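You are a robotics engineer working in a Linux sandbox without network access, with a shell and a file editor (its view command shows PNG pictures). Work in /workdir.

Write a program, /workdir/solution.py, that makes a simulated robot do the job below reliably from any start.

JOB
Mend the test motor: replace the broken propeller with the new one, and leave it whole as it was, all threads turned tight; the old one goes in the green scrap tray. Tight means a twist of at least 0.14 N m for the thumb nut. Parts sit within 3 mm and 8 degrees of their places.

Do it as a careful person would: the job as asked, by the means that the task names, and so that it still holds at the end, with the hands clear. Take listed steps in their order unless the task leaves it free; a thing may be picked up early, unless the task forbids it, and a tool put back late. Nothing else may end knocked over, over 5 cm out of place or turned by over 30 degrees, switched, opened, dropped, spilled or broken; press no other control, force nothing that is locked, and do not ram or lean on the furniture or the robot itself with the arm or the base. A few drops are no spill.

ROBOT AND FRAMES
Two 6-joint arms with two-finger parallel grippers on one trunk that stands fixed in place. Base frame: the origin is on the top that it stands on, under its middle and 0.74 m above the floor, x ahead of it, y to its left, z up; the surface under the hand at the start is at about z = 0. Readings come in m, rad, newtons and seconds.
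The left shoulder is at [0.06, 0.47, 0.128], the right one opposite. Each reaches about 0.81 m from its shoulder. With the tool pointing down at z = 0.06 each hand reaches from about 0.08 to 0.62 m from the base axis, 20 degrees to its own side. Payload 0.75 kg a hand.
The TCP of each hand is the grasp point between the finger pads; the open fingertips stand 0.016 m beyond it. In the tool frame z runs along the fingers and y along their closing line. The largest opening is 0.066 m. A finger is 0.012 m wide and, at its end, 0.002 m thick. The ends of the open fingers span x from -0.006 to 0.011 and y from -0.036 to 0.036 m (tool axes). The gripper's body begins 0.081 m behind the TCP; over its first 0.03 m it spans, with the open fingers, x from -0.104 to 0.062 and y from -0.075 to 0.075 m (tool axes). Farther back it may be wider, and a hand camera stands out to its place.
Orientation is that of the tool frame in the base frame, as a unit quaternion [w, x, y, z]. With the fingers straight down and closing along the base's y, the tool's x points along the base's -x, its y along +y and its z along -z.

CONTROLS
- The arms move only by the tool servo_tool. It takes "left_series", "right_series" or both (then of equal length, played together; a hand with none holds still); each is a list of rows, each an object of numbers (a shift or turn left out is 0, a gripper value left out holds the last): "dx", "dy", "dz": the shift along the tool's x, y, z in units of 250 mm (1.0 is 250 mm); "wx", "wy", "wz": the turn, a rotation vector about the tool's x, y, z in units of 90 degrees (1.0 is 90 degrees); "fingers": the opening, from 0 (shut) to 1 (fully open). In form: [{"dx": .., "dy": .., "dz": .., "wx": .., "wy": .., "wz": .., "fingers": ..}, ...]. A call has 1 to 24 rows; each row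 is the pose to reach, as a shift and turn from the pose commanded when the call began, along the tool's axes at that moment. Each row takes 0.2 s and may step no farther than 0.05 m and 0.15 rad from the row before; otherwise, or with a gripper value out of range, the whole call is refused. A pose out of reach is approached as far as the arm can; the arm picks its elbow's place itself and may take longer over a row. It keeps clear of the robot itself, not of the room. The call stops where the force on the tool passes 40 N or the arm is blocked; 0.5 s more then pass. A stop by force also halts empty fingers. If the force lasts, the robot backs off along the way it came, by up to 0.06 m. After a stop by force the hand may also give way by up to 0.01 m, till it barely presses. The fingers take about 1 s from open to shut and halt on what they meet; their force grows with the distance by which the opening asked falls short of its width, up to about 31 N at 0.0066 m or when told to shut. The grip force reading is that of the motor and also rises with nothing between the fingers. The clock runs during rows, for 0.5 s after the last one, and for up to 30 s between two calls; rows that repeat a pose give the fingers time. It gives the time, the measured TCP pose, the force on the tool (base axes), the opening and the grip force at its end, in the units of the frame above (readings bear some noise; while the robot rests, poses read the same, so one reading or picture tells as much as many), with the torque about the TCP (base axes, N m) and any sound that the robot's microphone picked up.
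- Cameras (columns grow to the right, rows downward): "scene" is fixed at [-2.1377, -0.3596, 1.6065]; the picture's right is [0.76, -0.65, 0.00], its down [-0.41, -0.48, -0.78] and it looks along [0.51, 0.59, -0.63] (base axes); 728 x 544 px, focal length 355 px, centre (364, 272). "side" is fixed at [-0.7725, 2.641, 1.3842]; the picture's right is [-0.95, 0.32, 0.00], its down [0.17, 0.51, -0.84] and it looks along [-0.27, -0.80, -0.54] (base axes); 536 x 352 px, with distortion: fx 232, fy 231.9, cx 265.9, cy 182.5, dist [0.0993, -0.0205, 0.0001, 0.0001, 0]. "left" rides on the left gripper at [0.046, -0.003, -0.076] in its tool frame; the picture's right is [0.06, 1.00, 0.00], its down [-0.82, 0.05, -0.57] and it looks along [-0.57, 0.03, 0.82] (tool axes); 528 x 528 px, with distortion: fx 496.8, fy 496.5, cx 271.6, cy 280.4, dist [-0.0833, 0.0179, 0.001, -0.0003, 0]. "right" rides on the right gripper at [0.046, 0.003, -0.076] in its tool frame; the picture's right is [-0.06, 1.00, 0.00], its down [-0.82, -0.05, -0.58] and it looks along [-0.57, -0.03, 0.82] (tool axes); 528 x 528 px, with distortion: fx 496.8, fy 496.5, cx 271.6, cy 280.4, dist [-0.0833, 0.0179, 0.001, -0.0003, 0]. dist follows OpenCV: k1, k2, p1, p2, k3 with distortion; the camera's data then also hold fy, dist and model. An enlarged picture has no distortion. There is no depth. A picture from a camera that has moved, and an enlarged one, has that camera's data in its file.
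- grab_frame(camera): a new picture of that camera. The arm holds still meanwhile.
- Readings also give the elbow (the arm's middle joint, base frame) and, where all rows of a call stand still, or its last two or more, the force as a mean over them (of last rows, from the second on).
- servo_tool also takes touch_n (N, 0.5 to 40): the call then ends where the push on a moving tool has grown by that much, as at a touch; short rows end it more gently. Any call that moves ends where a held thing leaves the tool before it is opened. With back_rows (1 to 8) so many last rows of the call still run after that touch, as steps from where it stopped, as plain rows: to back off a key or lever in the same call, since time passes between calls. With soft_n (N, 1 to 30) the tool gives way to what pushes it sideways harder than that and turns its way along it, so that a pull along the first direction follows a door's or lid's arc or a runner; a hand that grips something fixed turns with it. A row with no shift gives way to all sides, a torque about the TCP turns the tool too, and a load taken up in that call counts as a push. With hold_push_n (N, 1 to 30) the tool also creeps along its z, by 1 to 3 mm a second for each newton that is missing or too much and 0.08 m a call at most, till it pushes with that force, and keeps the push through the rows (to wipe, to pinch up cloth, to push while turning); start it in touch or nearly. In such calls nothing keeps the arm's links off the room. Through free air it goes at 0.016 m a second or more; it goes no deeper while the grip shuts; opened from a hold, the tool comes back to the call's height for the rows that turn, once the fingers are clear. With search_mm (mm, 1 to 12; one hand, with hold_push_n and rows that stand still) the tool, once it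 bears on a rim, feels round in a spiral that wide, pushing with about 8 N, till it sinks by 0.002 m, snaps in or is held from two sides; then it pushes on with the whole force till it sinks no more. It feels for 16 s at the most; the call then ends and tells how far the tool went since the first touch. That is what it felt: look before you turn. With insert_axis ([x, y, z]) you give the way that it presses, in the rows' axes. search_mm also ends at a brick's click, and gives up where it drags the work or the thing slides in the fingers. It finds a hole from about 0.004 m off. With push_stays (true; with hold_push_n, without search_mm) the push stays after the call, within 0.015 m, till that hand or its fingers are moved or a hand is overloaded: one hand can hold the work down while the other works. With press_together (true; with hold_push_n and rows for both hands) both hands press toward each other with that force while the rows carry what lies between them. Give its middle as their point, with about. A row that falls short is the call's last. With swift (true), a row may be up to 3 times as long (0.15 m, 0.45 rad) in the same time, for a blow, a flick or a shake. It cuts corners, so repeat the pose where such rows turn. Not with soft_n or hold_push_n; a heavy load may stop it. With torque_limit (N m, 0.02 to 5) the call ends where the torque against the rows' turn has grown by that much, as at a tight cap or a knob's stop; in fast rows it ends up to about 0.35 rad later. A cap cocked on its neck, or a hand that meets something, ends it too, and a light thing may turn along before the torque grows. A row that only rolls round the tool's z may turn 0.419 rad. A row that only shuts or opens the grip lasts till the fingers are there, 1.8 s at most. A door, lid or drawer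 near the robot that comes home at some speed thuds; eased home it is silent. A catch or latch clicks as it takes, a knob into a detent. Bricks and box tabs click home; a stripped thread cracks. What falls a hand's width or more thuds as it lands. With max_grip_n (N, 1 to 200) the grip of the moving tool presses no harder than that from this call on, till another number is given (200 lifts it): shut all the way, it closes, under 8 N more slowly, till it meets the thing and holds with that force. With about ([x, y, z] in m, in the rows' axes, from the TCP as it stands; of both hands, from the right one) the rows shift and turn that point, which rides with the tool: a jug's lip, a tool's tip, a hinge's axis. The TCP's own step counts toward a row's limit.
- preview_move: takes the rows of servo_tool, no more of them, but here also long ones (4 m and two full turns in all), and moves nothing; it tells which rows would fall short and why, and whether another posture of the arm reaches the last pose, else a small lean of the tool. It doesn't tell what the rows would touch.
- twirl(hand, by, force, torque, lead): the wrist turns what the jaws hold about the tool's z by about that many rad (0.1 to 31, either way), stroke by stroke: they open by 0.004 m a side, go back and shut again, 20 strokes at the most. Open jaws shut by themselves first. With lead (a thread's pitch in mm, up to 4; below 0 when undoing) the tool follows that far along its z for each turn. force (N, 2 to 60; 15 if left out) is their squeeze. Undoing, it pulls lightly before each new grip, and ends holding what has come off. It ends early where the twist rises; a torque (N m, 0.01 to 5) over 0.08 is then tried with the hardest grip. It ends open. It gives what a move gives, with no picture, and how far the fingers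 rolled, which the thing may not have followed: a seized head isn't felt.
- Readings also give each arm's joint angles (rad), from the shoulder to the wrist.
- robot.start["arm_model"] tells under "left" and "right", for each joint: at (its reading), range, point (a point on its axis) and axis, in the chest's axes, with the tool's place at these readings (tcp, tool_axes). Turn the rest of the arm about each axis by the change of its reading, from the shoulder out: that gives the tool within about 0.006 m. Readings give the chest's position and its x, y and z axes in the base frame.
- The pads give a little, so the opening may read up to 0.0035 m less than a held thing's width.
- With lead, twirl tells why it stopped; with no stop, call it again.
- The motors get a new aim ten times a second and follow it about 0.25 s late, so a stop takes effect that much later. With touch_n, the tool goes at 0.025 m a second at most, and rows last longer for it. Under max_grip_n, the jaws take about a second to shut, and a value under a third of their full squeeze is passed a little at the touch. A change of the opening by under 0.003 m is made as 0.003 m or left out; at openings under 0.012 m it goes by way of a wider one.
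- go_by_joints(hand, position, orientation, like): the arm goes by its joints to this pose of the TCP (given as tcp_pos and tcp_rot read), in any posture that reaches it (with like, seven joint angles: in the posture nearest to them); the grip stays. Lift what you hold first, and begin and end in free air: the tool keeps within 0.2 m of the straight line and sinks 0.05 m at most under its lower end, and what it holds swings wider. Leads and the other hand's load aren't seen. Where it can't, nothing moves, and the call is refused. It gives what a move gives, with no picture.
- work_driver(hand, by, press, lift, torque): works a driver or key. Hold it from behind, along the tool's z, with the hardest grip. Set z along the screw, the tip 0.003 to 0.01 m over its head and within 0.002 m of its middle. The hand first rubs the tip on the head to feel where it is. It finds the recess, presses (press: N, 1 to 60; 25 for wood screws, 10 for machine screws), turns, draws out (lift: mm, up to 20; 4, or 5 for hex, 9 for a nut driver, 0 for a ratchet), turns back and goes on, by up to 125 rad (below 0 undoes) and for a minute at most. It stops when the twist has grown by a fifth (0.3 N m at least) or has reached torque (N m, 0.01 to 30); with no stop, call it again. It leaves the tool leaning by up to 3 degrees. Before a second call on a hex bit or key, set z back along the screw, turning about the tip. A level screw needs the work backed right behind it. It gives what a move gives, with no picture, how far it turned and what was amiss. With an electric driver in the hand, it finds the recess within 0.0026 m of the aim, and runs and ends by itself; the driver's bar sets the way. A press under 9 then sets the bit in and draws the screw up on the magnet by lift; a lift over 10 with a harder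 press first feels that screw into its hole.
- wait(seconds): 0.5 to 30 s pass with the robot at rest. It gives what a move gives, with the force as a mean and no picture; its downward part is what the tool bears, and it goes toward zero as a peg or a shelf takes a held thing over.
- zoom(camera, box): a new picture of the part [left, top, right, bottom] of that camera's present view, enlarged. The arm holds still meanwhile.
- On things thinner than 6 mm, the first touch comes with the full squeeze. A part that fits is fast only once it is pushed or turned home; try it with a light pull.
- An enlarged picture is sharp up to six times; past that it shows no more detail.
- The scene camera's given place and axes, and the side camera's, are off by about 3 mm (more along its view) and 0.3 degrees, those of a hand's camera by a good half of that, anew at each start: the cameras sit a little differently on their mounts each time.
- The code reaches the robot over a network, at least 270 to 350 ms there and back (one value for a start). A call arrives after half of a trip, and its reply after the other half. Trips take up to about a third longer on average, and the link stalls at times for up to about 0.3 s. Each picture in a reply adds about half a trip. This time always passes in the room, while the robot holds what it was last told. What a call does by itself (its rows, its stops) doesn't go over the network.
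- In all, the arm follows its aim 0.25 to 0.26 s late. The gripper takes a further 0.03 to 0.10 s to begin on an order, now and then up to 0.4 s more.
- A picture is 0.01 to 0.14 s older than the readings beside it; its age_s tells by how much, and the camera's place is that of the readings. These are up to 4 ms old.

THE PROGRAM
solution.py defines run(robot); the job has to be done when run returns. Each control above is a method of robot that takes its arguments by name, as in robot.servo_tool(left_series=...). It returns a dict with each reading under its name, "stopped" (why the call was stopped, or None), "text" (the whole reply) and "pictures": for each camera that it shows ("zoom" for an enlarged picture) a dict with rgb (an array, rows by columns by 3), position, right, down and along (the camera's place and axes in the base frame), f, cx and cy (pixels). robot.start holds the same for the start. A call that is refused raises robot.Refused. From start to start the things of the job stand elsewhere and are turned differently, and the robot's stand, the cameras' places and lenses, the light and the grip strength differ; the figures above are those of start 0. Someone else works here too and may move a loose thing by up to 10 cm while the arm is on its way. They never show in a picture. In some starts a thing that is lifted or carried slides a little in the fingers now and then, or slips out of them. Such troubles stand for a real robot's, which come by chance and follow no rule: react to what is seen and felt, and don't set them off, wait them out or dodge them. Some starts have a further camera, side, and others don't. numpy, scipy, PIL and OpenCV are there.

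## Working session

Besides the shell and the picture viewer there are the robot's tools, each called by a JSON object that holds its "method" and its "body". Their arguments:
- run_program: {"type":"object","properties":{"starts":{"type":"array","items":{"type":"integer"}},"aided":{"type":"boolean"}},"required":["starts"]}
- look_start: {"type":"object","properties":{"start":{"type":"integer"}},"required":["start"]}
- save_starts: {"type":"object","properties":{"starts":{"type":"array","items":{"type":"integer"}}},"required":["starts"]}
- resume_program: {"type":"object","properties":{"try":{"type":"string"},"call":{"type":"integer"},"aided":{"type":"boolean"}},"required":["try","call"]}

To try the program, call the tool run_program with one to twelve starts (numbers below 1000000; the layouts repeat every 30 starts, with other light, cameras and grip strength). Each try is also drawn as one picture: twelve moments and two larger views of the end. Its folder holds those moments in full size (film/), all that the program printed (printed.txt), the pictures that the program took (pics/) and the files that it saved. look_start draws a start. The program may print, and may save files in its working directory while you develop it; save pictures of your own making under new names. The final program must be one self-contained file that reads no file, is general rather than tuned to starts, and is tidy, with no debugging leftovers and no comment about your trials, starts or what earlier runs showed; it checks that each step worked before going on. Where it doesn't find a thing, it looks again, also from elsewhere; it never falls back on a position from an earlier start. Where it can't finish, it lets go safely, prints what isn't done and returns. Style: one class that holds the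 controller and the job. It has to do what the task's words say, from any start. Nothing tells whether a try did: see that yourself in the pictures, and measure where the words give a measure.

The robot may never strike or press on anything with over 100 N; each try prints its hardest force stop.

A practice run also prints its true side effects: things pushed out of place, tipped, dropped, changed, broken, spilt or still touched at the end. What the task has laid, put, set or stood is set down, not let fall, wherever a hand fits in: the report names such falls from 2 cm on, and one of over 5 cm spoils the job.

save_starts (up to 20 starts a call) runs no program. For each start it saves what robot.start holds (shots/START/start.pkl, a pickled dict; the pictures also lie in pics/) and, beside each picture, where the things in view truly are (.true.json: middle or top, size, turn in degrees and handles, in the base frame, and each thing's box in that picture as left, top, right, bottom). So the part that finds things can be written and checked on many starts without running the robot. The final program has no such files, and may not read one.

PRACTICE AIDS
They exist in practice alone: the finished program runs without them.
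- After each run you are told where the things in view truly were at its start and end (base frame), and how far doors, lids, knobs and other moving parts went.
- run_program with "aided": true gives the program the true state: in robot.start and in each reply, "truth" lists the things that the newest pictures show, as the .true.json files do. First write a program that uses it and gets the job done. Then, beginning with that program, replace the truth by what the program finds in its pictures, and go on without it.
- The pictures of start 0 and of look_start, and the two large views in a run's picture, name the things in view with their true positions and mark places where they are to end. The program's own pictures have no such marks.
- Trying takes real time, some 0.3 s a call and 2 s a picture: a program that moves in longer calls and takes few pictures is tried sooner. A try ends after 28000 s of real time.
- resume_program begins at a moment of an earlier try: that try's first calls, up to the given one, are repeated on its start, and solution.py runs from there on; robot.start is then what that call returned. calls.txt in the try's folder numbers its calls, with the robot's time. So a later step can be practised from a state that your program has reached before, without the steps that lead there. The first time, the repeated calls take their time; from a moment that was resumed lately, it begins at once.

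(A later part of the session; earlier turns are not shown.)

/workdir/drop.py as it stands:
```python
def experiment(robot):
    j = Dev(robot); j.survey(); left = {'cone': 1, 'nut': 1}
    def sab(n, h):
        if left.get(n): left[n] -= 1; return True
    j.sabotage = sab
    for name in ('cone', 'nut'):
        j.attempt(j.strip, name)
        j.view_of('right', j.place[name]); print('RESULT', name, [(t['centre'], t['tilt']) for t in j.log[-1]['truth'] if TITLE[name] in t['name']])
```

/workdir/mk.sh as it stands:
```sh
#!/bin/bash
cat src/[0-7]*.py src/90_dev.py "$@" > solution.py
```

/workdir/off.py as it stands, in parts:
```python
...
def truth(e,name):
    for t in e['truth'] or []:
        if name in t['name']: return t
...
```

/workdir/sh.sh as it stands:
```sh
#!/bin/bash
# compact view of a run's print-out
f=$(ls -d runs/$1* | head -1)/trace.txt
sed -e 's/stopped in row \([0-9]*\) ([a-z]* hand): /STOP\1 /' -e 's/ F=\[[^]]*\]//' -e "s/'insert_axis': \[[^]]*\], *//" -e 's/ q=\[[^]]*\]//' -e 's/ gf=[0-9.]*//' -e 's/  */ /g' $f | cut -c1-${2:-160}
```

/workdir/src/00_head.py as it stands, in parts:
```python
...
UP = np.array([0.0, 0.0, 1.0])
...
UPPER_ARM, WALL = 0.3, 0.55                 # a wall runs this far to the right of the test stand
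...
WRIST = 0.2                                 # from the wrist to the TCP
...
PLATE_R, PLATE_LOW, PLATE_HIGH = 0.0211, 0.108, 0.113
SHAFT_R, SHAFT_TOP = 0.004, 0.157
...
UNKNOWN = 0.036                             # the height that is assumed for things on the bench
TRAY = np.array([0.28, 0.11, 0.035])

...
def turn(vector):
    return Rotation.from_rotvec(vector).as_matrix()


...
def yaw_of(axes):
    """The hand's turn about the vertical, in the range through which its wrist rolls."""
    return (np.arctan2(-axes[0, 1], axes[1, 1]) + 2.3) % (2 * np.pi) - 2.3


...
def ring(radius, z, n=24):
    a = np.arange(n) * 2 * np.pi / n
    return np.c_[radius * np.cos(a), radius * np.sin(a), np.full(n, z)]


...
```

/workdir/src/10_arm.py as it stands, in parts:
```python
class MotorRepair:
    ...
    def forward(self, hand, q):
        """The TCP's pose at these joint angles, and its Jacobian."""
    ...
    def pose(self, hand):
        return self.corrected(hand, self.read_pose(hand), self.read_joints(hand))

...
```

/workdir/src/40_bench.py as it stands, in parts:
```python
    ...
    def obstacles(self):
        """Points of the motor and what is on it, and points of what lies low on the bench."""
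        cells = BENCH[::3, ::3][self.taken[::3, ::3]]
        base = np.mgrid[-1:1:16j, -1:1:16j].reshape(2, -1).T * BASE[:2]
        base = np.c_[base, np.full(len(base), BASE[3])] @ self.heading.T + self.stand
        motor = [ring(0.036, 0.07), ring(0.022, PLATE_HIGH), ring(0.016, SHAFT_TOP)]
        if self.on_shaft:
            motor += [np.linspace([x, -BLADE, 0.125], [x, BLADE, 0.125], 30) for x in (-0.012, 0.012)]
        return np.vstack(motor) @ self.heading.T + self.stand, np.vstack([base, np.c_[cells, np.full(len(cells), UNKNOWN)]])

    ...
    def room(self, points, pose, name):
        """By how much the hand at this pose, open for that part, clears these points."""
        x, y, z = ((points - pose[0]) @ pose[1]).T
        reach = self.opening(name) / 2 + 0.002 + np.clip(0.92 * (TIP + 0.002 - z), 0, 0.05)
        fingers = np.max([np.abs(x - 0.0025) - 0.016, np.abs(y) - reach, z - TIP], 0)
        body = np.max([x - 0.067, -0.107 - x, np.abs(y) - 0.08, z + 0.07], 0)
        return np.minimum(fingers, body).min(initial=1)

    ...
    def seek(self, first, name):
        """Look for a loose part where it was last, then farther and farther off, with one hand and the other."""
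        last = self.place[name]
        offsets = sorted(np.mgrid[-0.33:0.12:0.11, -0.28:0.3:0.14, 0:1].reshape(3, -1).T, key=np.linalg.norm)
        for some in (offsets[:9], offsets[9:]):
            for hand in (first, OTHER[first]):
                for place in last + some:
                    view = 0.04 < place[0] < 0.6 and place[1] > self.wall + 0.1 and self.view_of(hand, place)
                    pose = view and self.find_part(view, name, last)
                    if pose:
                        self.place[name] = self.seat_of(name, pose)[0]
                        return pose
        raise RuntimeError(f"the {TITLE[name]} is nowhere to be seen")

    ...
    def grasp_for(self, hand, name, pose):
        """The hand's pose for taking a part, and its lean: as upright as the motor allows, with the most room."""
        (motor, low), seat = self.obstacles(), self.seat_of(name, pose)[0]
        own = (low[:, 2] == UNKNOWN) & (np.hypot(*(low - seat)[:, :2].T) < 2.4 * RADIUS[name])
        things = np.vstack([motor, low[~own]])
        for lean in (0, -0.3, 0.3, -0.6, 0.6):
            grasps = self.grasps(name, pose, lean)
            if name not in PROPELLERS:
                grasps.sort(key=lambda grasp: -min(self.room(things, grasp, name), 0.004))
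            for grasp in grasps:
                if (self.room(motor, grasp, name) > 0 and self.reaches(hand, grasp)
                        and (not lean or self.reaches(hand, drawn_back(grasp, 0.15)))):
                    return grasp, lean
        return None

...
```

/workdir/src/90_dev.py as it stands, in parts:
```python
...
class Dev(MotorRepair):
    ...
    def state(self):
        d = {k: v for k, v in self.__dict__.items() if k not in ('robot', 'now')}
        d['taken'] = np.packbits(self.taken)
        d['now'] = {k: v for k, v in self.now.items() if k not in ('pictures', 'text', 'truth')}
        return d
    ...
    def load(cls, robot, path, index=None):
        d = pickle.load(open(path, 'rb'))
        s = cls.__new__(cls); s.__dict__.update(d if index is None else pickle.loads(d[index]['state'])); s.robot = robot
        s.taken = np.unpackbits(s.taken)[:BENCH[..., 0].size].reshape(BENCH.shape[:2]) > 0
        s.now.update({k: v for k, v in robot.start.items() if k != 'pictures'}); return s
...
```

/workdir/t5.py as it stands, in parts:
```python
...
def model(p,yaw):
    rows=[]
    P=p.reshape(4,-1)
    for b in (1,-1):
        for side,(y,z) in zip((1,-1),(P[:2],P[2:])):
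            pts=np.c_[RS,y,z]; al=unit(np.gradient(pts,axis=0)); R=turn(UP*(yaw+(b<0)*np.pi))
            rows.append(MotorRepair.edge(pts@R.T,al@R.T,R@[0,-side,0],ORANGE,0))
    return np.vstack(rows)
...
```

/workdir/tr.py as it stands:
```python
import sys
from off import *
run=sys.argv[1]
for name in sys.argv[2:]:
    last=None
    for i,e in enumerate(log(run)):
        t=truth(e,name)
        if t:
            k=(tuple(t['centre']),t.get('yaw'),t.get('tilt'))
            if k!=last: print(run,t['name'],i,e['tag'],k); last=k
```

{"method": "run_program", "body": {"starts": [1,4], "aided": true}}

```text
start 1: the program ran to its end; ended at 22 s after 11 calls; force stops 0; side effects: none; picture: runs/034_start1/film.png
truly, at the start (base frame, m): new propeller middle [0.267, -0.337, 0.03], turned -21.0 degrees; spinner cone middle [0.34, -0.14, 0.154], turned -90.0 degrees; broken propeller middle [0.34, -0.133, 0.119], turned -90.0 degrees; radio bay middle [0.37, 0.47, 0.041], turned -90.0 degrees; peg block middle [0.267, -0.337, 0.016], turned -21.0 degrees; clamp bar middle [0.21, 0.39, 0.022], turned -90.0 degrees; small parts board middle [0.21, 0.472, 0.012], turned -90.0 degrees; motor test stand middle [0.34, -0.14, 0.079], turned -90.0 degrees; leaflet middle [0.584, 0.47, 0.133], turned -90.0 degrees; standard servo middle [0.32, 0.685, 0.022], turned -93.0 degrees; receiver pack middle [0.27, 0.26, 0.015], turned -86.0 degrees; standard servo middle [0.23, 0.685, 0.022], turned -86.0 degrees; leaflet middle [0.559, -0.158, 0.133], turned -90.0 degrees; standard servo middle [0.41, 0.685, 0.022], turned -88.0 degrees; radio receiver middle [0.39, 0.26, 0.01], turned -93.0 degrees
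truly, at the end (base frame, m): drive plate middle [0.34, -0.14, 0.111], turned -90.0 degrees; new propeller middle [0.267, -0.337, 0.03], turned -21.0 degrees; spinner cone middle [0.34, -0.14, 0.154], turned -90.0 degrees; broken propeller middle [0.34, -0.133, 0.119], turned -90.0 degrees; motor test stand middle [0.34, -0.14, 0.079], turned -90.0 degrees; clamp bar middle [0.21, 0.39, 0.022], turned -90.0 degrees; receiver pack middle [0.27, 0.26, 0.015], turned -86.0 degrees; peg block middle [0.267, -0.337, 0.016], turned -21.0 degrees; leaflet middle [0.559, -0.158, 0.133], turned -90.0 degrees; green scrap tray middle [0.3, 0.09, 0.018], turned -90.0 degrees; small parts board middle [0.21, 0.472, 0.012], turned -90.0 degrees; radio receiver middle [0.39, 0.26, 0.01], turned -93.0 degrees; radio bay middle [0.37, 0.47, 0.041], turned -90.0 degrees; leaflet middle [0.584, 0.47, 0.133], turned -90.0 degrees; standard servo middle [0.23, 0.685, 0.022], turned -86.0 degrees; standard servo middle [0.32, 0.685, 0.022], turned -93.0 degrees
!grab_frame:1534 < look:405 < look:1538 < watch:1176 < face_stand:1192 < inspect:1220 < strip:1409 < attempt:1464 AttributeError: Can't get local object 'experiment.<locals>.sab'

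start 4: the program ran to its end; ended at 24 s after 11 calls; force stops 0; side effects: none; picture: runs/034_start4/film.png
truly, at the start (base frame, m): drive plate middle [0.39, -0.04, 0.111], turned -90.0 degrees; new propeller middle [0.436, -0.25, 0.03], turned -17.0 degrees; spinner cone middle [0.39, -0.04, 0.154], turned -90.0 degrees; broken propeller middle [0.39, -0.033, 0.119], turned -90.0 degrees; scrap top [0.35, 0.19, 0.004], turned -90.0 degrees; green scrap tray middle [0.35, 0.19, 0.018], turned -90.0 degrees; motor test stand middle [0.39, -0.04, 0.079], turned -90.0 degrees; peg block middle [0.436, -0.25, 0.016], turned -17.0 degrees; receiver pack middle [0.32, 0.36, 0.015], turned -86.0 degrees; leaflet middle [0.636, 0.028, 0.133], turned -91.0 degrees
truly, at the end (base frame, m): drive plate middle [0.39, -0.04, 0.111], turned -90.0 degrees; spinner cone middle [0.39, -0.04, 0.154], turned -90.0 degrees; broken propeller middle [0.39, -0.033, 0.119], turned -90.0 degrees; scrap top [0.35, 0.19, 0.004], turned -90.0 degrees; motor test stand middle [0.39, -0.04, 0.079], turned -90.0 degrees; receiver pack middle [0.32, 0.36, 0.015], turned -86.0 degrees; green scrap tray middle [0.35, 0.19, 0.018], turned -90.0 degrees; peg block middle [0.436, -0.25, 0.016], turned -17.0 degrees; leaflet middle [0.636, 0.028, 0.133], turned -91.0 degrees; small parts board middle [0.26, 0.572, 0.012], turned -90.0 degrees; radio bay middle [0.42, 0.57, 0.041], turned -90.0 degrees
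!grab_frame:1534 < look:405 < look:1538 < watch:1176 < face_stand:1192 < inspect:1220 < strip:1409 < attempt:1464 AttributeError: Can't get local object 'experiment.<locals>.sab'
```

```bash
cd /workdir; sed -i "s/if k not in ('robot', 'now')}/if k not in ('robot', 'now', 'sabotage')}/" src/90_dev.py; python3 - <<'E'
import json,glob,numpy as np
seen=set()
for d in sorted(glob.glob('shots/*'),key=lambda s:int(s.split('/')[1]))[:30]:
    T={}
    for f in glob.glob(d+'/pics/*.true.json')+glob.glob(d+'/*.true.json'):
        x=json.load(open(f)); x=x if isinstance(x,list) else x.get('things',x)
        for t in x: T.setdefault(t['name'],[]).append(t)
    if 'motor test stand' not in T: continue
    s=np.array(T['motor test stand'][0]['centre'])
    L=min(T.get('leaflet',[]),key=lambda t:abs(t['centre'][1]-s[1]),default=None)
    print(d[6:],np.round(np.array(L['centre'])-s*[1,1,0],3),L['size'],L.get('tilt'),L['yaw'],L.get('foot_top_z'),'new',T['new propeller'][0].get('tilt') if 'new propeller' in T else None) if L and int(d[6:])%3==0 else None
E
```

```text
0 [0.219 0.031 0.133] [0.42, 0.193, 0.265] 0 -92.0 [0.0, 0.265] new 0
3 [ 0.217 -0.003  0.133] [0.42, 0.193, 0.265] 0 -89.0 [0.0, 0.265] new 0
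6 [ 0.245 -0.011  0.133] [0.42, 0.193, 0.265] 0 -92.0 [0.0, 0.265] new 0
9 [ 0.221 -0.012  0.133] [0.42, 0.193, 0.265] 0 -90.0 [0.0, 0.265] new 0
12 [ 0.217 -0.077  0.133] [0.42, 0.193, 0.265] 0 -85.0 [0.0, 0.265] new 0
15 [0.241 0.108 0.133] [0.42, 0.193, 0.265] 0 -86.0 [0.0, 0.265] new 0
18 [0.237 0.039 0.133] [0.42, 0.193, 0.265] 0 -91.0 [0.0, 0.265] new 0
21 [ 0.218 -0.047  0.133] [0.42, 0.193, 0.265] 0 -89.0 [0.0, 0.265] new 0
24 [0.224 0.091 0.133] [0.42, 0.193, 0.265] 0 -87.0 [0.0, 0.265] new 0
27 [ 0.214 -0.045  0.133] [0.42, 0.193, 0.265] 0 -91.0 [0.0, 0.265] new 0
```

```bash
cd /workdir; python3 - <<'E'
import cv2,numpy as np
a=cv2.imread('start0/pics/000_side.png'); b=cv2.imread('start0/pics/000_scene.png'); print(a.shape,b.shape)
import glob
f=sorted(glob.glob('runs/033_start4/film/*.png'))[-2]; c=cv2.imread(f); print(c.shape); cv2.imwrite('v/a.png',c)
E
```

```text
(352, 536, 3) (544, 728, 3)
(400, 640, 3)
```

View /workdir/v/a.png

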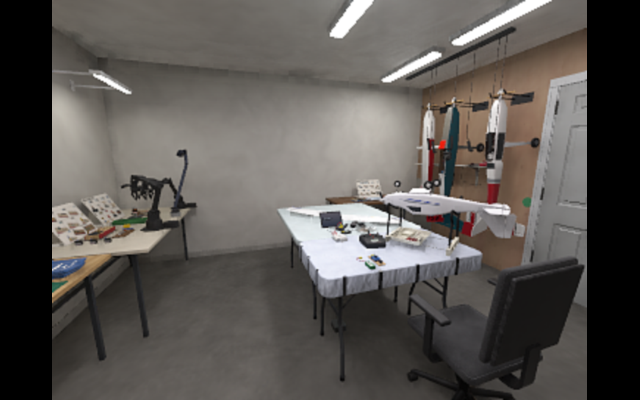

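```bash
cd /workdir; cat > /tmp/ed.py <<'E'
import sys; sys.path.insert(0,'/workdir'); from sub import sub
sub('00_head.py','''TRAY = np''','''LEAFLET = np.array([[0.12 + 0.7 * z, y, z] for y in np.arange(-0.3, 0.33, 0.02) for z in np.arange(0, 0.27, 0.02)])
TRAY = np''')
sub('40_bench.py','''"""Points of the motor and what is on it, and points of what lies low on the bench."""''','''"""Points of the tall things (the motor, and the leaflet that leans behind it) and of what lies low."""''')
sub('40_bench.py','''        motor = [ring(0.036, 0.07), ring(0.022, PLATE_HIGH), ring(0.016, SHAFT_TOP)]
        if self.on_shaft:
            motor += [''','''        tall = [ring(0.036, 0.07), ring(0.022, PLATE_HIGH), ring(0.016, SHAFT_TOP), LEAFLET @ self.heading]
        if self.on_shaft:
            tall += [''')
sub('40_bench.py','return np.vstack(motor) @','return np.vstack(tall) @')
sub('40_bench.py','(motor, low), seat','(tall, low), seat')
sub('40_bench.py','np.vstack([motor, low[~own]])','np.vstack([tall, low[~own]])')
sub('40_bench.py','self.room(motor, grasp, name)','self.room(tall, grasp, name)')
sub('40_bench.py','as upright as the motor allows','as upright as the tall things allow')
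sub('40_bench.py','''        last = self.place[name]
        offsets''','''        last, farthest = self.place[name], self.stand[0] + 0.07
        offsets''')
sub('40_bench.py','''                for place in last + some:
                    view = 0.04 < place[0] < 0.6 and''','''                for place in np.minimum(last, [farthest, 1, 1]) + some:
                    view = 0.04 < place[0] <= farthest and''')
E
python3 /tmp/ed.py; cat > x20.py <<'E'
from off import *
import json
j,v,e=load('033_start1',3); j.error['right'][:]=0; j.rest['right'][:]=0; j.taken[:]=False
for d in sorted(glob.glob('shots/*'),key=lambda s:int(s.split('/')[1]))[:30]:
    T={}
    for f in glob.glob(d+'/pics/*.true.json')+glob.glob(d+'/*.true.json'):
        x=json.load(open(f)); x=x if isinstance(x,list) else x.get('things',x)
        for t in x: T.setdefault(t['name'],t)
    if 'new propeller' not in T or 'motor test stand' not in T: print(d,'?'); continue
    j.stand=np.array(T['motor test stand']['centre'])*[1,1,0]; j.wall=j.stand[1]-WALL; j.on_shaft=[]
    n=T['new propeller']; pose=(np.array(n['centre'])-[0,0,.006],turn(UP*np.radians(n['yaw'])))
    g=j.grasp_for('right','new',pose)
    print(d[6:],(pose[0]-j.stand)[:2],n['yaw'],g and (g[1],round(np.degrees(yaw_of(g[0][1]))),round(j.room(j.obstacles()[0],g[0],'new'),3)),end=' | ')
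E
python3 x20.py; ./mk.sh drop.py
```

```text
0 [-0.13 -0.18] 34.0 (0, 34, np.float64(0.064)) | 1 [-0.07 -0.2 ] -21.0 (0, -21, np.float64(0.072)) | 2 [-0.14 -0.15] -16.0 (0, -16, np.float64(0.063)) | 3 [-0.15 -0.21] 18.0 (0, 18, np.float64(0.062)) | 4 [ 0.05 -0.21] -17.0 (0, -17, np.float64(0.014)) | 5 [-0.14 -0.21] -2.0 (0, -2, np.float64(0.1)) | 6 [-0.09 -0.16] 11.0 (0, 11, np.float64(0.035)) | 7 [-0.07 -0.24] 24.0 (0, 24, np.float64(0.072)) | 8 [-0.15 -0.16] -28.0 (0, -28, np.float64(0.097)) | 9 [-0.05 -0.22] 3.0 (0, 3, np.float64(0.084)) | 10 [-0.02 -0.26] 7.0 (0, 7, np.float64(0.062)) | 11 [-0.02 -0.12] -4.0 (0, -4, np.float64(0.02)) | 12 [-0.11 -0.18] -13.0 (0, -13, np.float64(0.087)) | 13 [-0.05 -0.25] -22.0 (0, -22, np.float64(0.07)) | 14 [-0.09 -0.19] -12.0 (0, -12, np.float64(0.086)) | 15 [-0.07 -0.19] 38.0 (0, 38, np.float64(0.04)) | 16 [-0.05 -0.25] 21.0 (0, 21, np.float64(0.072)) | 17 [-0.02 -0.26] -9.0 (0, -9, np.float64(0.052)) | 18 [-0.07 -0.19] 23.0 (0, 23, np.float64(0.042)) | 19 [-0.14 -0.17] -26.0 (0, -26, np.float64(0.1)) | 20 [-0.02 -0.16] 15.0 (0, 15, np.float64(0.042)) | 21 [-0.03 -0.2 ] -28.0 (0, -28, np.float64(0.052)) | 22 [-0.02 -0.19] -4.0 (0, -4, np.float64(0.061)) | 23 [-0.14 -0.19] 5.0 (0, 5, np.float64(0.062)) | 24 [-0.   -0.22] -3.0 (0, -3, np.float64(0.052)) | 25 [-0.06 -0.15] -10.0 (0, -10, np.float64(0.042)) | 26 [-0.04 -0.21] 22.0 (0, 22, np.float64(0.056)) | 27 [-0.15 -0.13] -16.0 (0, -16, np.float64(0.051)) | 28 [-0.01 -0.14] 1.0 (0, 1, np.float64(0.037)) | 29 [-0.06 -0.2 ] 20.0 (0, 20, np.float64(0.056)) | 
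```

{"method": "run_program", "body": {"starts": [1,4], "aided": true}}

```text
start 1: the program ran to its end; ended at 284 s after 113 calls; force stops 0; side effects: ms nut is still touched; picture: runs/035_start1/film.png
truly, at the start (base frame, m): new propeller middle [0.267, -0.337, 0.03], turned -21.0 degrees; spinner cone middle [0.34, -0.14, 0.154], turned -90.0 degrees; broken propeller middle [0.34, -0.133, 0.119], turned -90.0 degrees; radio bay middle [0.37, 0.47, 0.041], turned -90.0 degrees; peg block middle [0.267, -0.337, 0.016], turned -21.0 degrees; clamp bar middle [0.21, 0.39, 0.022], turned -90.0 degrees; small parts board middle [0.21, 0.472, 0.012], turned -90.0 degrees; motor test stand middle [0.34, -0.14, 0.079], turned -90.0 degrees; leaflet middle [0.584, 0.47, 0.133], turned -90.0 degrees; standard servo middle [0.32, 0.685, 0.022], turned -93.0 degrees; receiver pack middle [0.27, 0.26, 0.015], turned -86.0 degrees; standard servo middle [0.23, 0.685, 0.022], turned -86.0 degrees; leaflet middle [0.559, -0.158, 0.133], turned -90.0 degrees; standard servo middle [0.41, 0.685, 0.022], turned -88.0 degrees; radio receiver middle [0.39, 0.26, 0.01], turned -93.0 degrees
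truly, at the end (base frame, m): new propeller middle [0.267, -0.337, 0.03], turned -21.0 degrees; thumb nut middle [0.276, 0.064, 0.208], turned -163.0 degrees; spinner cone middle [0.191, -0.156, 0.026], turned -86.0 degrees; broken propeller middle [0.34, -0.133, 0.119], turned -90.0 degrees; scrap top [0.3, 0.09, 0.004], turned -90.0 degrees; green scrap tray middle [0.3, 0.09, 0.018], turned -90.0 degrees; peg block middle [0.267, -0.337, 0.016], turned -21.0 degrees; receiver pack middle [0.27, 0.26, 0.015], turned -86.0 degrees; motor test stand middle [0.34, -0.14, 0.079], turned -90.0 degrees; radio receiver middle [0.39, 0.26, 0.01], turned -93.0 degrees; leaflet middle [0.559, -0.158, 0.133], turned -90.0 degrees; clamp bar middle [0.21, 0.39, 0.022], turned -90.0 degrees
DROP cone [  2.79  -0.09 180.74] True
Trouble: the spinner cone did not come off.
RESULT cone [([0.191, -0.156, 0.026], 0)]
DROP nut [-61.79 -15.41 222.96] True
Trouble: the right hand was stopped on its way (injected slip).
Trouble: there is no room for the thumb nut.
Trouble: there is no room for the thumb nut.
Trouble: there is no room for the thumb nut.
Trouble: there is no room for the thumb nut.
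!attempt:1469 RuntimeError: there is no room for the thumb nut

start 4: the program ran to its end; ended at 132 s after 64 calls; force stops 0; side effects: none; picture: runs/035_start4/film.png
truly, at the start (base frame, m): drive plate middle [0.39, -0.04, 0.111], turned -90.0 degrees; new propeller middle [0.436, -0.25, 0.03], turned -17.0 degrees; spinner cone middle [0.39, -0.04, 0.154], turned -90.0 degrees; broken propeller middle [0.39, -0.033, 0.119], turned -90.0 degrees; scrap top [0.35, 0.19, 0.004], turned -90.0 degrees; green scrap tray middle [0.35, 0.19, 0.018], turned -90.0 degrees; motor test stand middle [0.39, -0.04, 0.079], turned -90.0 degrees; peg block middle [0.436, -0.25, 0.016], turned -17.0 degrees; receiver pack middle [0.32, 0.36, 0.015], turned -86.0 degrees; leaflet middle [0.636, 0.028, 0.133], turned -91.0 degrees
truly, at the end (base frame, m): drive plate middle [0.39, -0.04, 0.111], turned -90.0 degrees; new propeller middle [0.436, -0.25, 0.03], turned -17.0 degrees; prop washer middle [0.39, -0.04, 0.129], turned -90.0 degrees; spinner cone middle [0.403, -0.039, 0.152], turned -88.0 degrees; broken propeller middle [0.39, -0.033, 0.119], turned -90.0 degrees; scrap top [0.35, 0.19, 0.004], turned -90.0 degrees; receiver pack middle [0.32, 0.36, 0.015], turned -86.0 degrees; motor test stand middle [0.39, -0.04, 0.079], turned -90.0 degrees; green scrap tray middle [0.35, 0.19, 0.018], turned -90.0 degrees; peg block middle [0.436, -0.25, 0.016], turned -17.0 degrees; small parts board middle [0.26, 0.572, 0.012], turned -90.0 degrees; radio bay middle [0.42, 0.57, 0.041], turned -90.0 degrees
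DROP cone [-35.18  -2.73 216.42] False
Trouble: the right hand was stopped on its way (injected slip).
Trouble: the right hand cannot reach [ 0.22 -0.3   0.25].
Trouble: the right hand cannot reach [ 0.22 -0.3   0.25].
Trouble: the right hand cannot reach [ 0.22 -0.3   0.25].
Trouble: the right hand cannot reach [ 0.22 -0.3   0.25].
!attempt:1469 RuntimeError: the right hand cannot reach [ 0.22 -0.3   0.25]
```

```bash
cd /workdir; ./sh.sh 035_start1 150 | sed -n '/DROP nut/,$p' | grep -v TRUTH | head -60; python3 tr.py 035_start1 "thumb nut" | tail -12; echo; ./sh.sh 035_start4 130 | sed -n '/DROP/,$p' | head -30;  python3 tr.py 035_start4 "cone"
```

```text
DROP nut [-61.79 -15.41 222.96] True
#79 [169] servo r2 p=[-62.4 -15.7 223.3] r=[ -0.3 -0.6 142.6] Tz=0.06 gap=0.0 j7=-1.545 
Trouble: the right hand was stopped on its way (injected slip).
#80 [171] servo r2 p=[-62.4 -15.7 223.3] r=[ -0.3 -0.6 142.6] Tz=0.0 gap=16.0 j7=-1.545 
#81 [177] servo r23 p=[-53.9 -0.3 201.5] r=[0.4 0. 0.4] Tz=0.01 gap=66.0 j7=0.937 
#82 look 23
 track 115 118 [ 2.49 -0.72 1.53 0.02 1.28 -0.04]
 fit_part nut 0 41
 fit_part nut 0 45
 fit_part nut 3 48
 fit_part nut 9 48
 fit_part nut 7 61
 fit_part nut 2 67
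 ON SHAFT nut None
#83 [180] servo r5 p=[-131.9 -15.8 197.5] r=[-0.6 -0.3 -0.3] Tz=0.01 gap=66.0 j7=1.133 
#84 look 24
 step 0.178
 find_part nut 52 72 way 0 30 -99
#85 [187] servo r23 p=[-116.9 -129.4 55.1] r=[ 0.5 -0.5 89.9] Tz=0.0 gap=46.9 j7=-0.696 
#86 look 25
 step 0.448
 find_part nut 60 72 way 0 42 -99
#87 [190] servo r5 {'touch_n': 12} p=[-118.3 -125.7 21. ] r=[-0. 0. 90.2] Tz=-0.02 gap=46.9 j7=-0.674 
#88 look 26
 fit_part nut 57 72
#89 [192] servo r2 p=[-116.5 -128.3 17.8] r=[-1.2 1.7 89.8] Tz=0.02 gap=46.9 j7=-0.651 
#90 [194] servo r2 {'max_grip_n': 200} p=[-116.4 -127.9 18.2] r=[-1.2 1.7 89.8] Tz=0.05 gap=24.8 j7=-0.649 
#91 [196] servo r4 p=[-117.7 -127.6 48.5] r=[-1.3 1.6 89.8] Tz=-0.02 gap=24.8 j7=-0.651 
#92 [200] servo l15 p=[-149.4 118.8 205. ] r=[ 0.3 -0.2 -38.7] Tz=0.08 gap=66.0 j7=0.639 
#93 look 27
 mount left 70 [ 48.22 -1.07 -77.62]
 find_stand [ 0.34 -0.15 0. ] 0.0 5611.0 100 115
#94 [207] servo l16 p=[-120. 466.9 266.3] r=[-0.8 0.2 -0.2] Tz=0.08 gap=66.0 j7=0.742 
#95 [212] servo r23 p=[-58.3 -26. 304.6] r=[-0.6 0.6 0.1] Tz=0.04 gap=24.8 j7=0.925 
#96 [215] servo l9 p=[-58. 342.3 308.5] r=[0.3 0.3 0.1] Tz=-0.05 gap=66.0 j7=0.897 
#97 [220] servo r18 p=[-63.3 118.7 307.5] r=[ 68.9 68.6 -68.8] Tz=0.07 gap=24.8 j7=0.969 
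#98 [224] servo l14 p=[-60.5 242.9 308.4] r=[-89.4 -0.2 -0.2] Tz=0.01 gap=66.0 j7=-0.531 
#99 look 28
 fit_part nut 56 72
 offered [-3.74 4.74 5.91] [-2.7 7.9 0. ]
#100 [227] servo l6 p=[-54. 193.7 301.8] r=[-92.7 6.7 -5.8] Tz=0.02 gap=66.0 j7=-0.569 
#101 look 29
 fit_part nut 51 72
 offered [ 0.7 0.07 -3.24] [-2.7 -2.09 -0. ]
#102 [229] servo l3 p=[-60.5 165.7 301.7] r=[-95. 5. -4.7] Tz=-0.06 gap=66.0 j7=-0.665 
#103 look 30
 fit_part nut 64 72
 offered [ 2.21 0.5 -1.39] [ 1.99 -7.7 0. ]
#104 [232] servo l3 p=[-60.5 144.4 304.3] r=[-93.4 -1.4 1.5] Tz=-0.07 gap=66.0 j7=-0.754 
#105 [234] servo l2 {'max_grip_n': 200} p=[-61.2 143.6 304.4] r=[-93.3 -1.9 1.5] Tz=-0.17 gap=25.8 j7=-0.761 
#106 [236] servo r2 p=[-61.9 118.8 304.2] r=[ 69.1 68.5 -69.4] Tz=0.05 gap=66.0 j7=0.958 
#107 [237] servo r4 p=[-62.1 58. 308.6] r=[ 69.4 69.1 -69.2] Tz=-0.09 gap=66.0 j7=1.004 
#108 [239] servo l4 p=[-62.7 203.2 301.7] r=[-93.6 -1.6 1.8] Tz=0.09 gap=25.8 j7=-0.723 
#109 [244] servo r18 p=[-59.2 -24.8 309.4] r=[0.3 0.3 0.2] Tz=-0.02 gap=66.0 j7=0.925 
#110 [248] servo l14 p=[-59.1 342.8 308.5] r=[-0.7 0. 0. ] Tz=-0.07 gap=25.8 j7=0.895 
#111 [280] servo r9 p=[-122. -157.3 252.4] r=[ 0.4 -0.2 -0.1] Tz=-0.03 gap=66.0 j7=0.815 
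#112 [283] servo l9 p=[-59.7 207.6 218.8] r=[ 0.3 -0.2 0.1] Tz=-0.07 gap=25.8 j7=1.086 
#113 look 31
 fit_part nut 63 72
 grip True nut [ 4.24 0.1 16.31] lean [-1.34 -1.15] yaw 0.0
035_start1 thumb nut 16 54 ((0.34, -0.14, 0.14), -130.0, 0)
035_start1 thumb nut 17 58 ((0.34, -0.14, 0.141), -172.0, 0)
035_start1 thumb nut 18 61 ((0.34, -0.14, 0.142), 141.0, 0)
035_start1 thumb nut 19 64 ((0.34, -0.14, 0.143), 100.0, 0)
035_start1 thumb nut 20 67 ((0.34, -0.14, 0.144), 59.0, 0)
035_start1 thumb nut 21 71 ((0.34, -0.14, 0.145), 19.0, 0)
035_start1 thumb nut 22 74 ((0.34, -0.14, 0.146), -22.0, 0)
035_start1 thumb nut 24 84 ((0.222, -0.272, 0.006), -16.0, 180)
035_start1 thumb nut 27 93 ((0.222, -0.271, 0.037), -17.0, 180)
035_start1 thumb nut 28 99 ((0.276, -0.009, 0.305), 179.0, 93)
035_start1 thumb nut 30 103 ((0.276, -0.009, 0.304), 179.0, 93)
035_start1 thumb nut 31 113 ((0.276, 0.065, 0.208), -163.0, 2)

DROP cone [-35.18 -2.73 216.42] False
#20 [39] servo r2 p=[-36.1 -2.6 215. ] r=[-0.2 0. 0.2] Tz=-0.01 gap=0.0 j7=0.979 
Trouble: the right hand was stopped on its way (injected slip).
#21 [41] servo r2 p=[-36.1 -2.6 215.1] r=[-0.2 0. 0.2] Tz=0.0 gap=16.1 j7=0.979 
#22 [43] servo r4 p=[-52.3 0.3 204.7] r=[-0.1 -0.3 -0.1] Tz=0.08 gap=65.5 j7=1.014 
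#23 look 7
 track 112 115 [ 1.96 0.57 1.69 -0.06 0.68 -0.03]
 fit_part cone 17 62
 fit_part cone 17 62
 fit_part cone 18 64
 fit_part cone 19 64
 fit_part cone 18 64
 fit_part cone 3 64
 ON SHAFT cone None
#24 [46] servo r4 p=[-106.6 -2.6 199.8] r=[ 0.1 -0.2 0. ] Tz=0.03 gap=65.5 j7=1.107 
#25 look 8
#26 [50] servo r6 p=[-172.5 -3.5 206.5] r=[ 0.5 10.6 -0.4] Tz=-0.05 gap=65.5 j7=1.18 
#27 look 9
#28 [54] servo r11 p=[-108.9 -144. 195.5] r=[-0. 0.9 0.5] Tz=0.0 gap=65.5 j7=0.916 
#29 look 10
#30 [60] servo r8 p=[-214.5 -142. 200.6] r=[ 0. -0.4 -0.2] Tz=0.03 gap=65.5 j7=1.222 
#31 look 11
Trouble: the right hand cannot reach [ 0.22 -0.3 0.25].
#32 [64] servo r2 p=[-215.2 -143.1 219.3] r=[ 0.1 -0.3 -0.3] Tz=-0.04 gap=65.5 j7=1.222 
#33 [67] servo r11 p=[-50.1 2.7 196.4] r=[-0.2 0.7 -0. ] Tz=-0.03 gap=65.5 j7=1.011 
#34 look 12
 track 112 117 [ 0.07 -0.11 0. 0. 0.03 0.01]
 fit_part cone 16 64
 fit_part cone 16 64
 fit_part cone 17 64
035_start4 spinner cone 0 3 ((0.39, -0.04, 0.154), -90.0, 0)
035_start4 spinner cone 7 23 ((0.403, -0.039, 0.152), -88.0, 35)
```

```bash
cd /workdir; python3 - <<'E'
from off import *
j,v,e=load('035_start4',7); m=j.model['right']; P=np.array(m['point']); print(P, np.linalg.norm(P[3]-P[1]),np.linalg.norm(P[5]-P[3]),np.linalg.norm(P[5]-m['tcp']))
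for el in (0.33,0.1):
    q=np.array([0,0.5,el,0,1.7,0]); p=j.forward('right',q)[0]; print(el,np.linalg.norm(p[0]-WRIST*p[1][:,2]-j.chest-P[1]))
print(truth(e,'cone')); cv2.imwrite('v/a.png',cv2.resize(v['rgb'][:,:,::-1],None,fx=1.4,fy=1.4))
E
```

```text
[[ 0.06 -0.47 -0.05]
 [ 0.06 -0.47  0.  ]
 [ 0.06 -0.47  0.  ]
 [ 0.11 -0.41  0.29]
 [ 0.24 -0.26  0.34]
 [ 0.3  -0.18  0.36]
 [ 0.3  -0.18  0.25]] 0.3058786033706836 0.3000402972935469 0.19973925503015175
0.33 0.6044863950068282
0.1 0.6051191734221064
{'name': 'spinner cone', 'centre': [0.403, -0.039, 0.152], 'size': [0.042, 0.042, 0.052], 'yaw': -88.0, 'tilt': 35, 'foot_top_z': [0.118, 0.186]}
```

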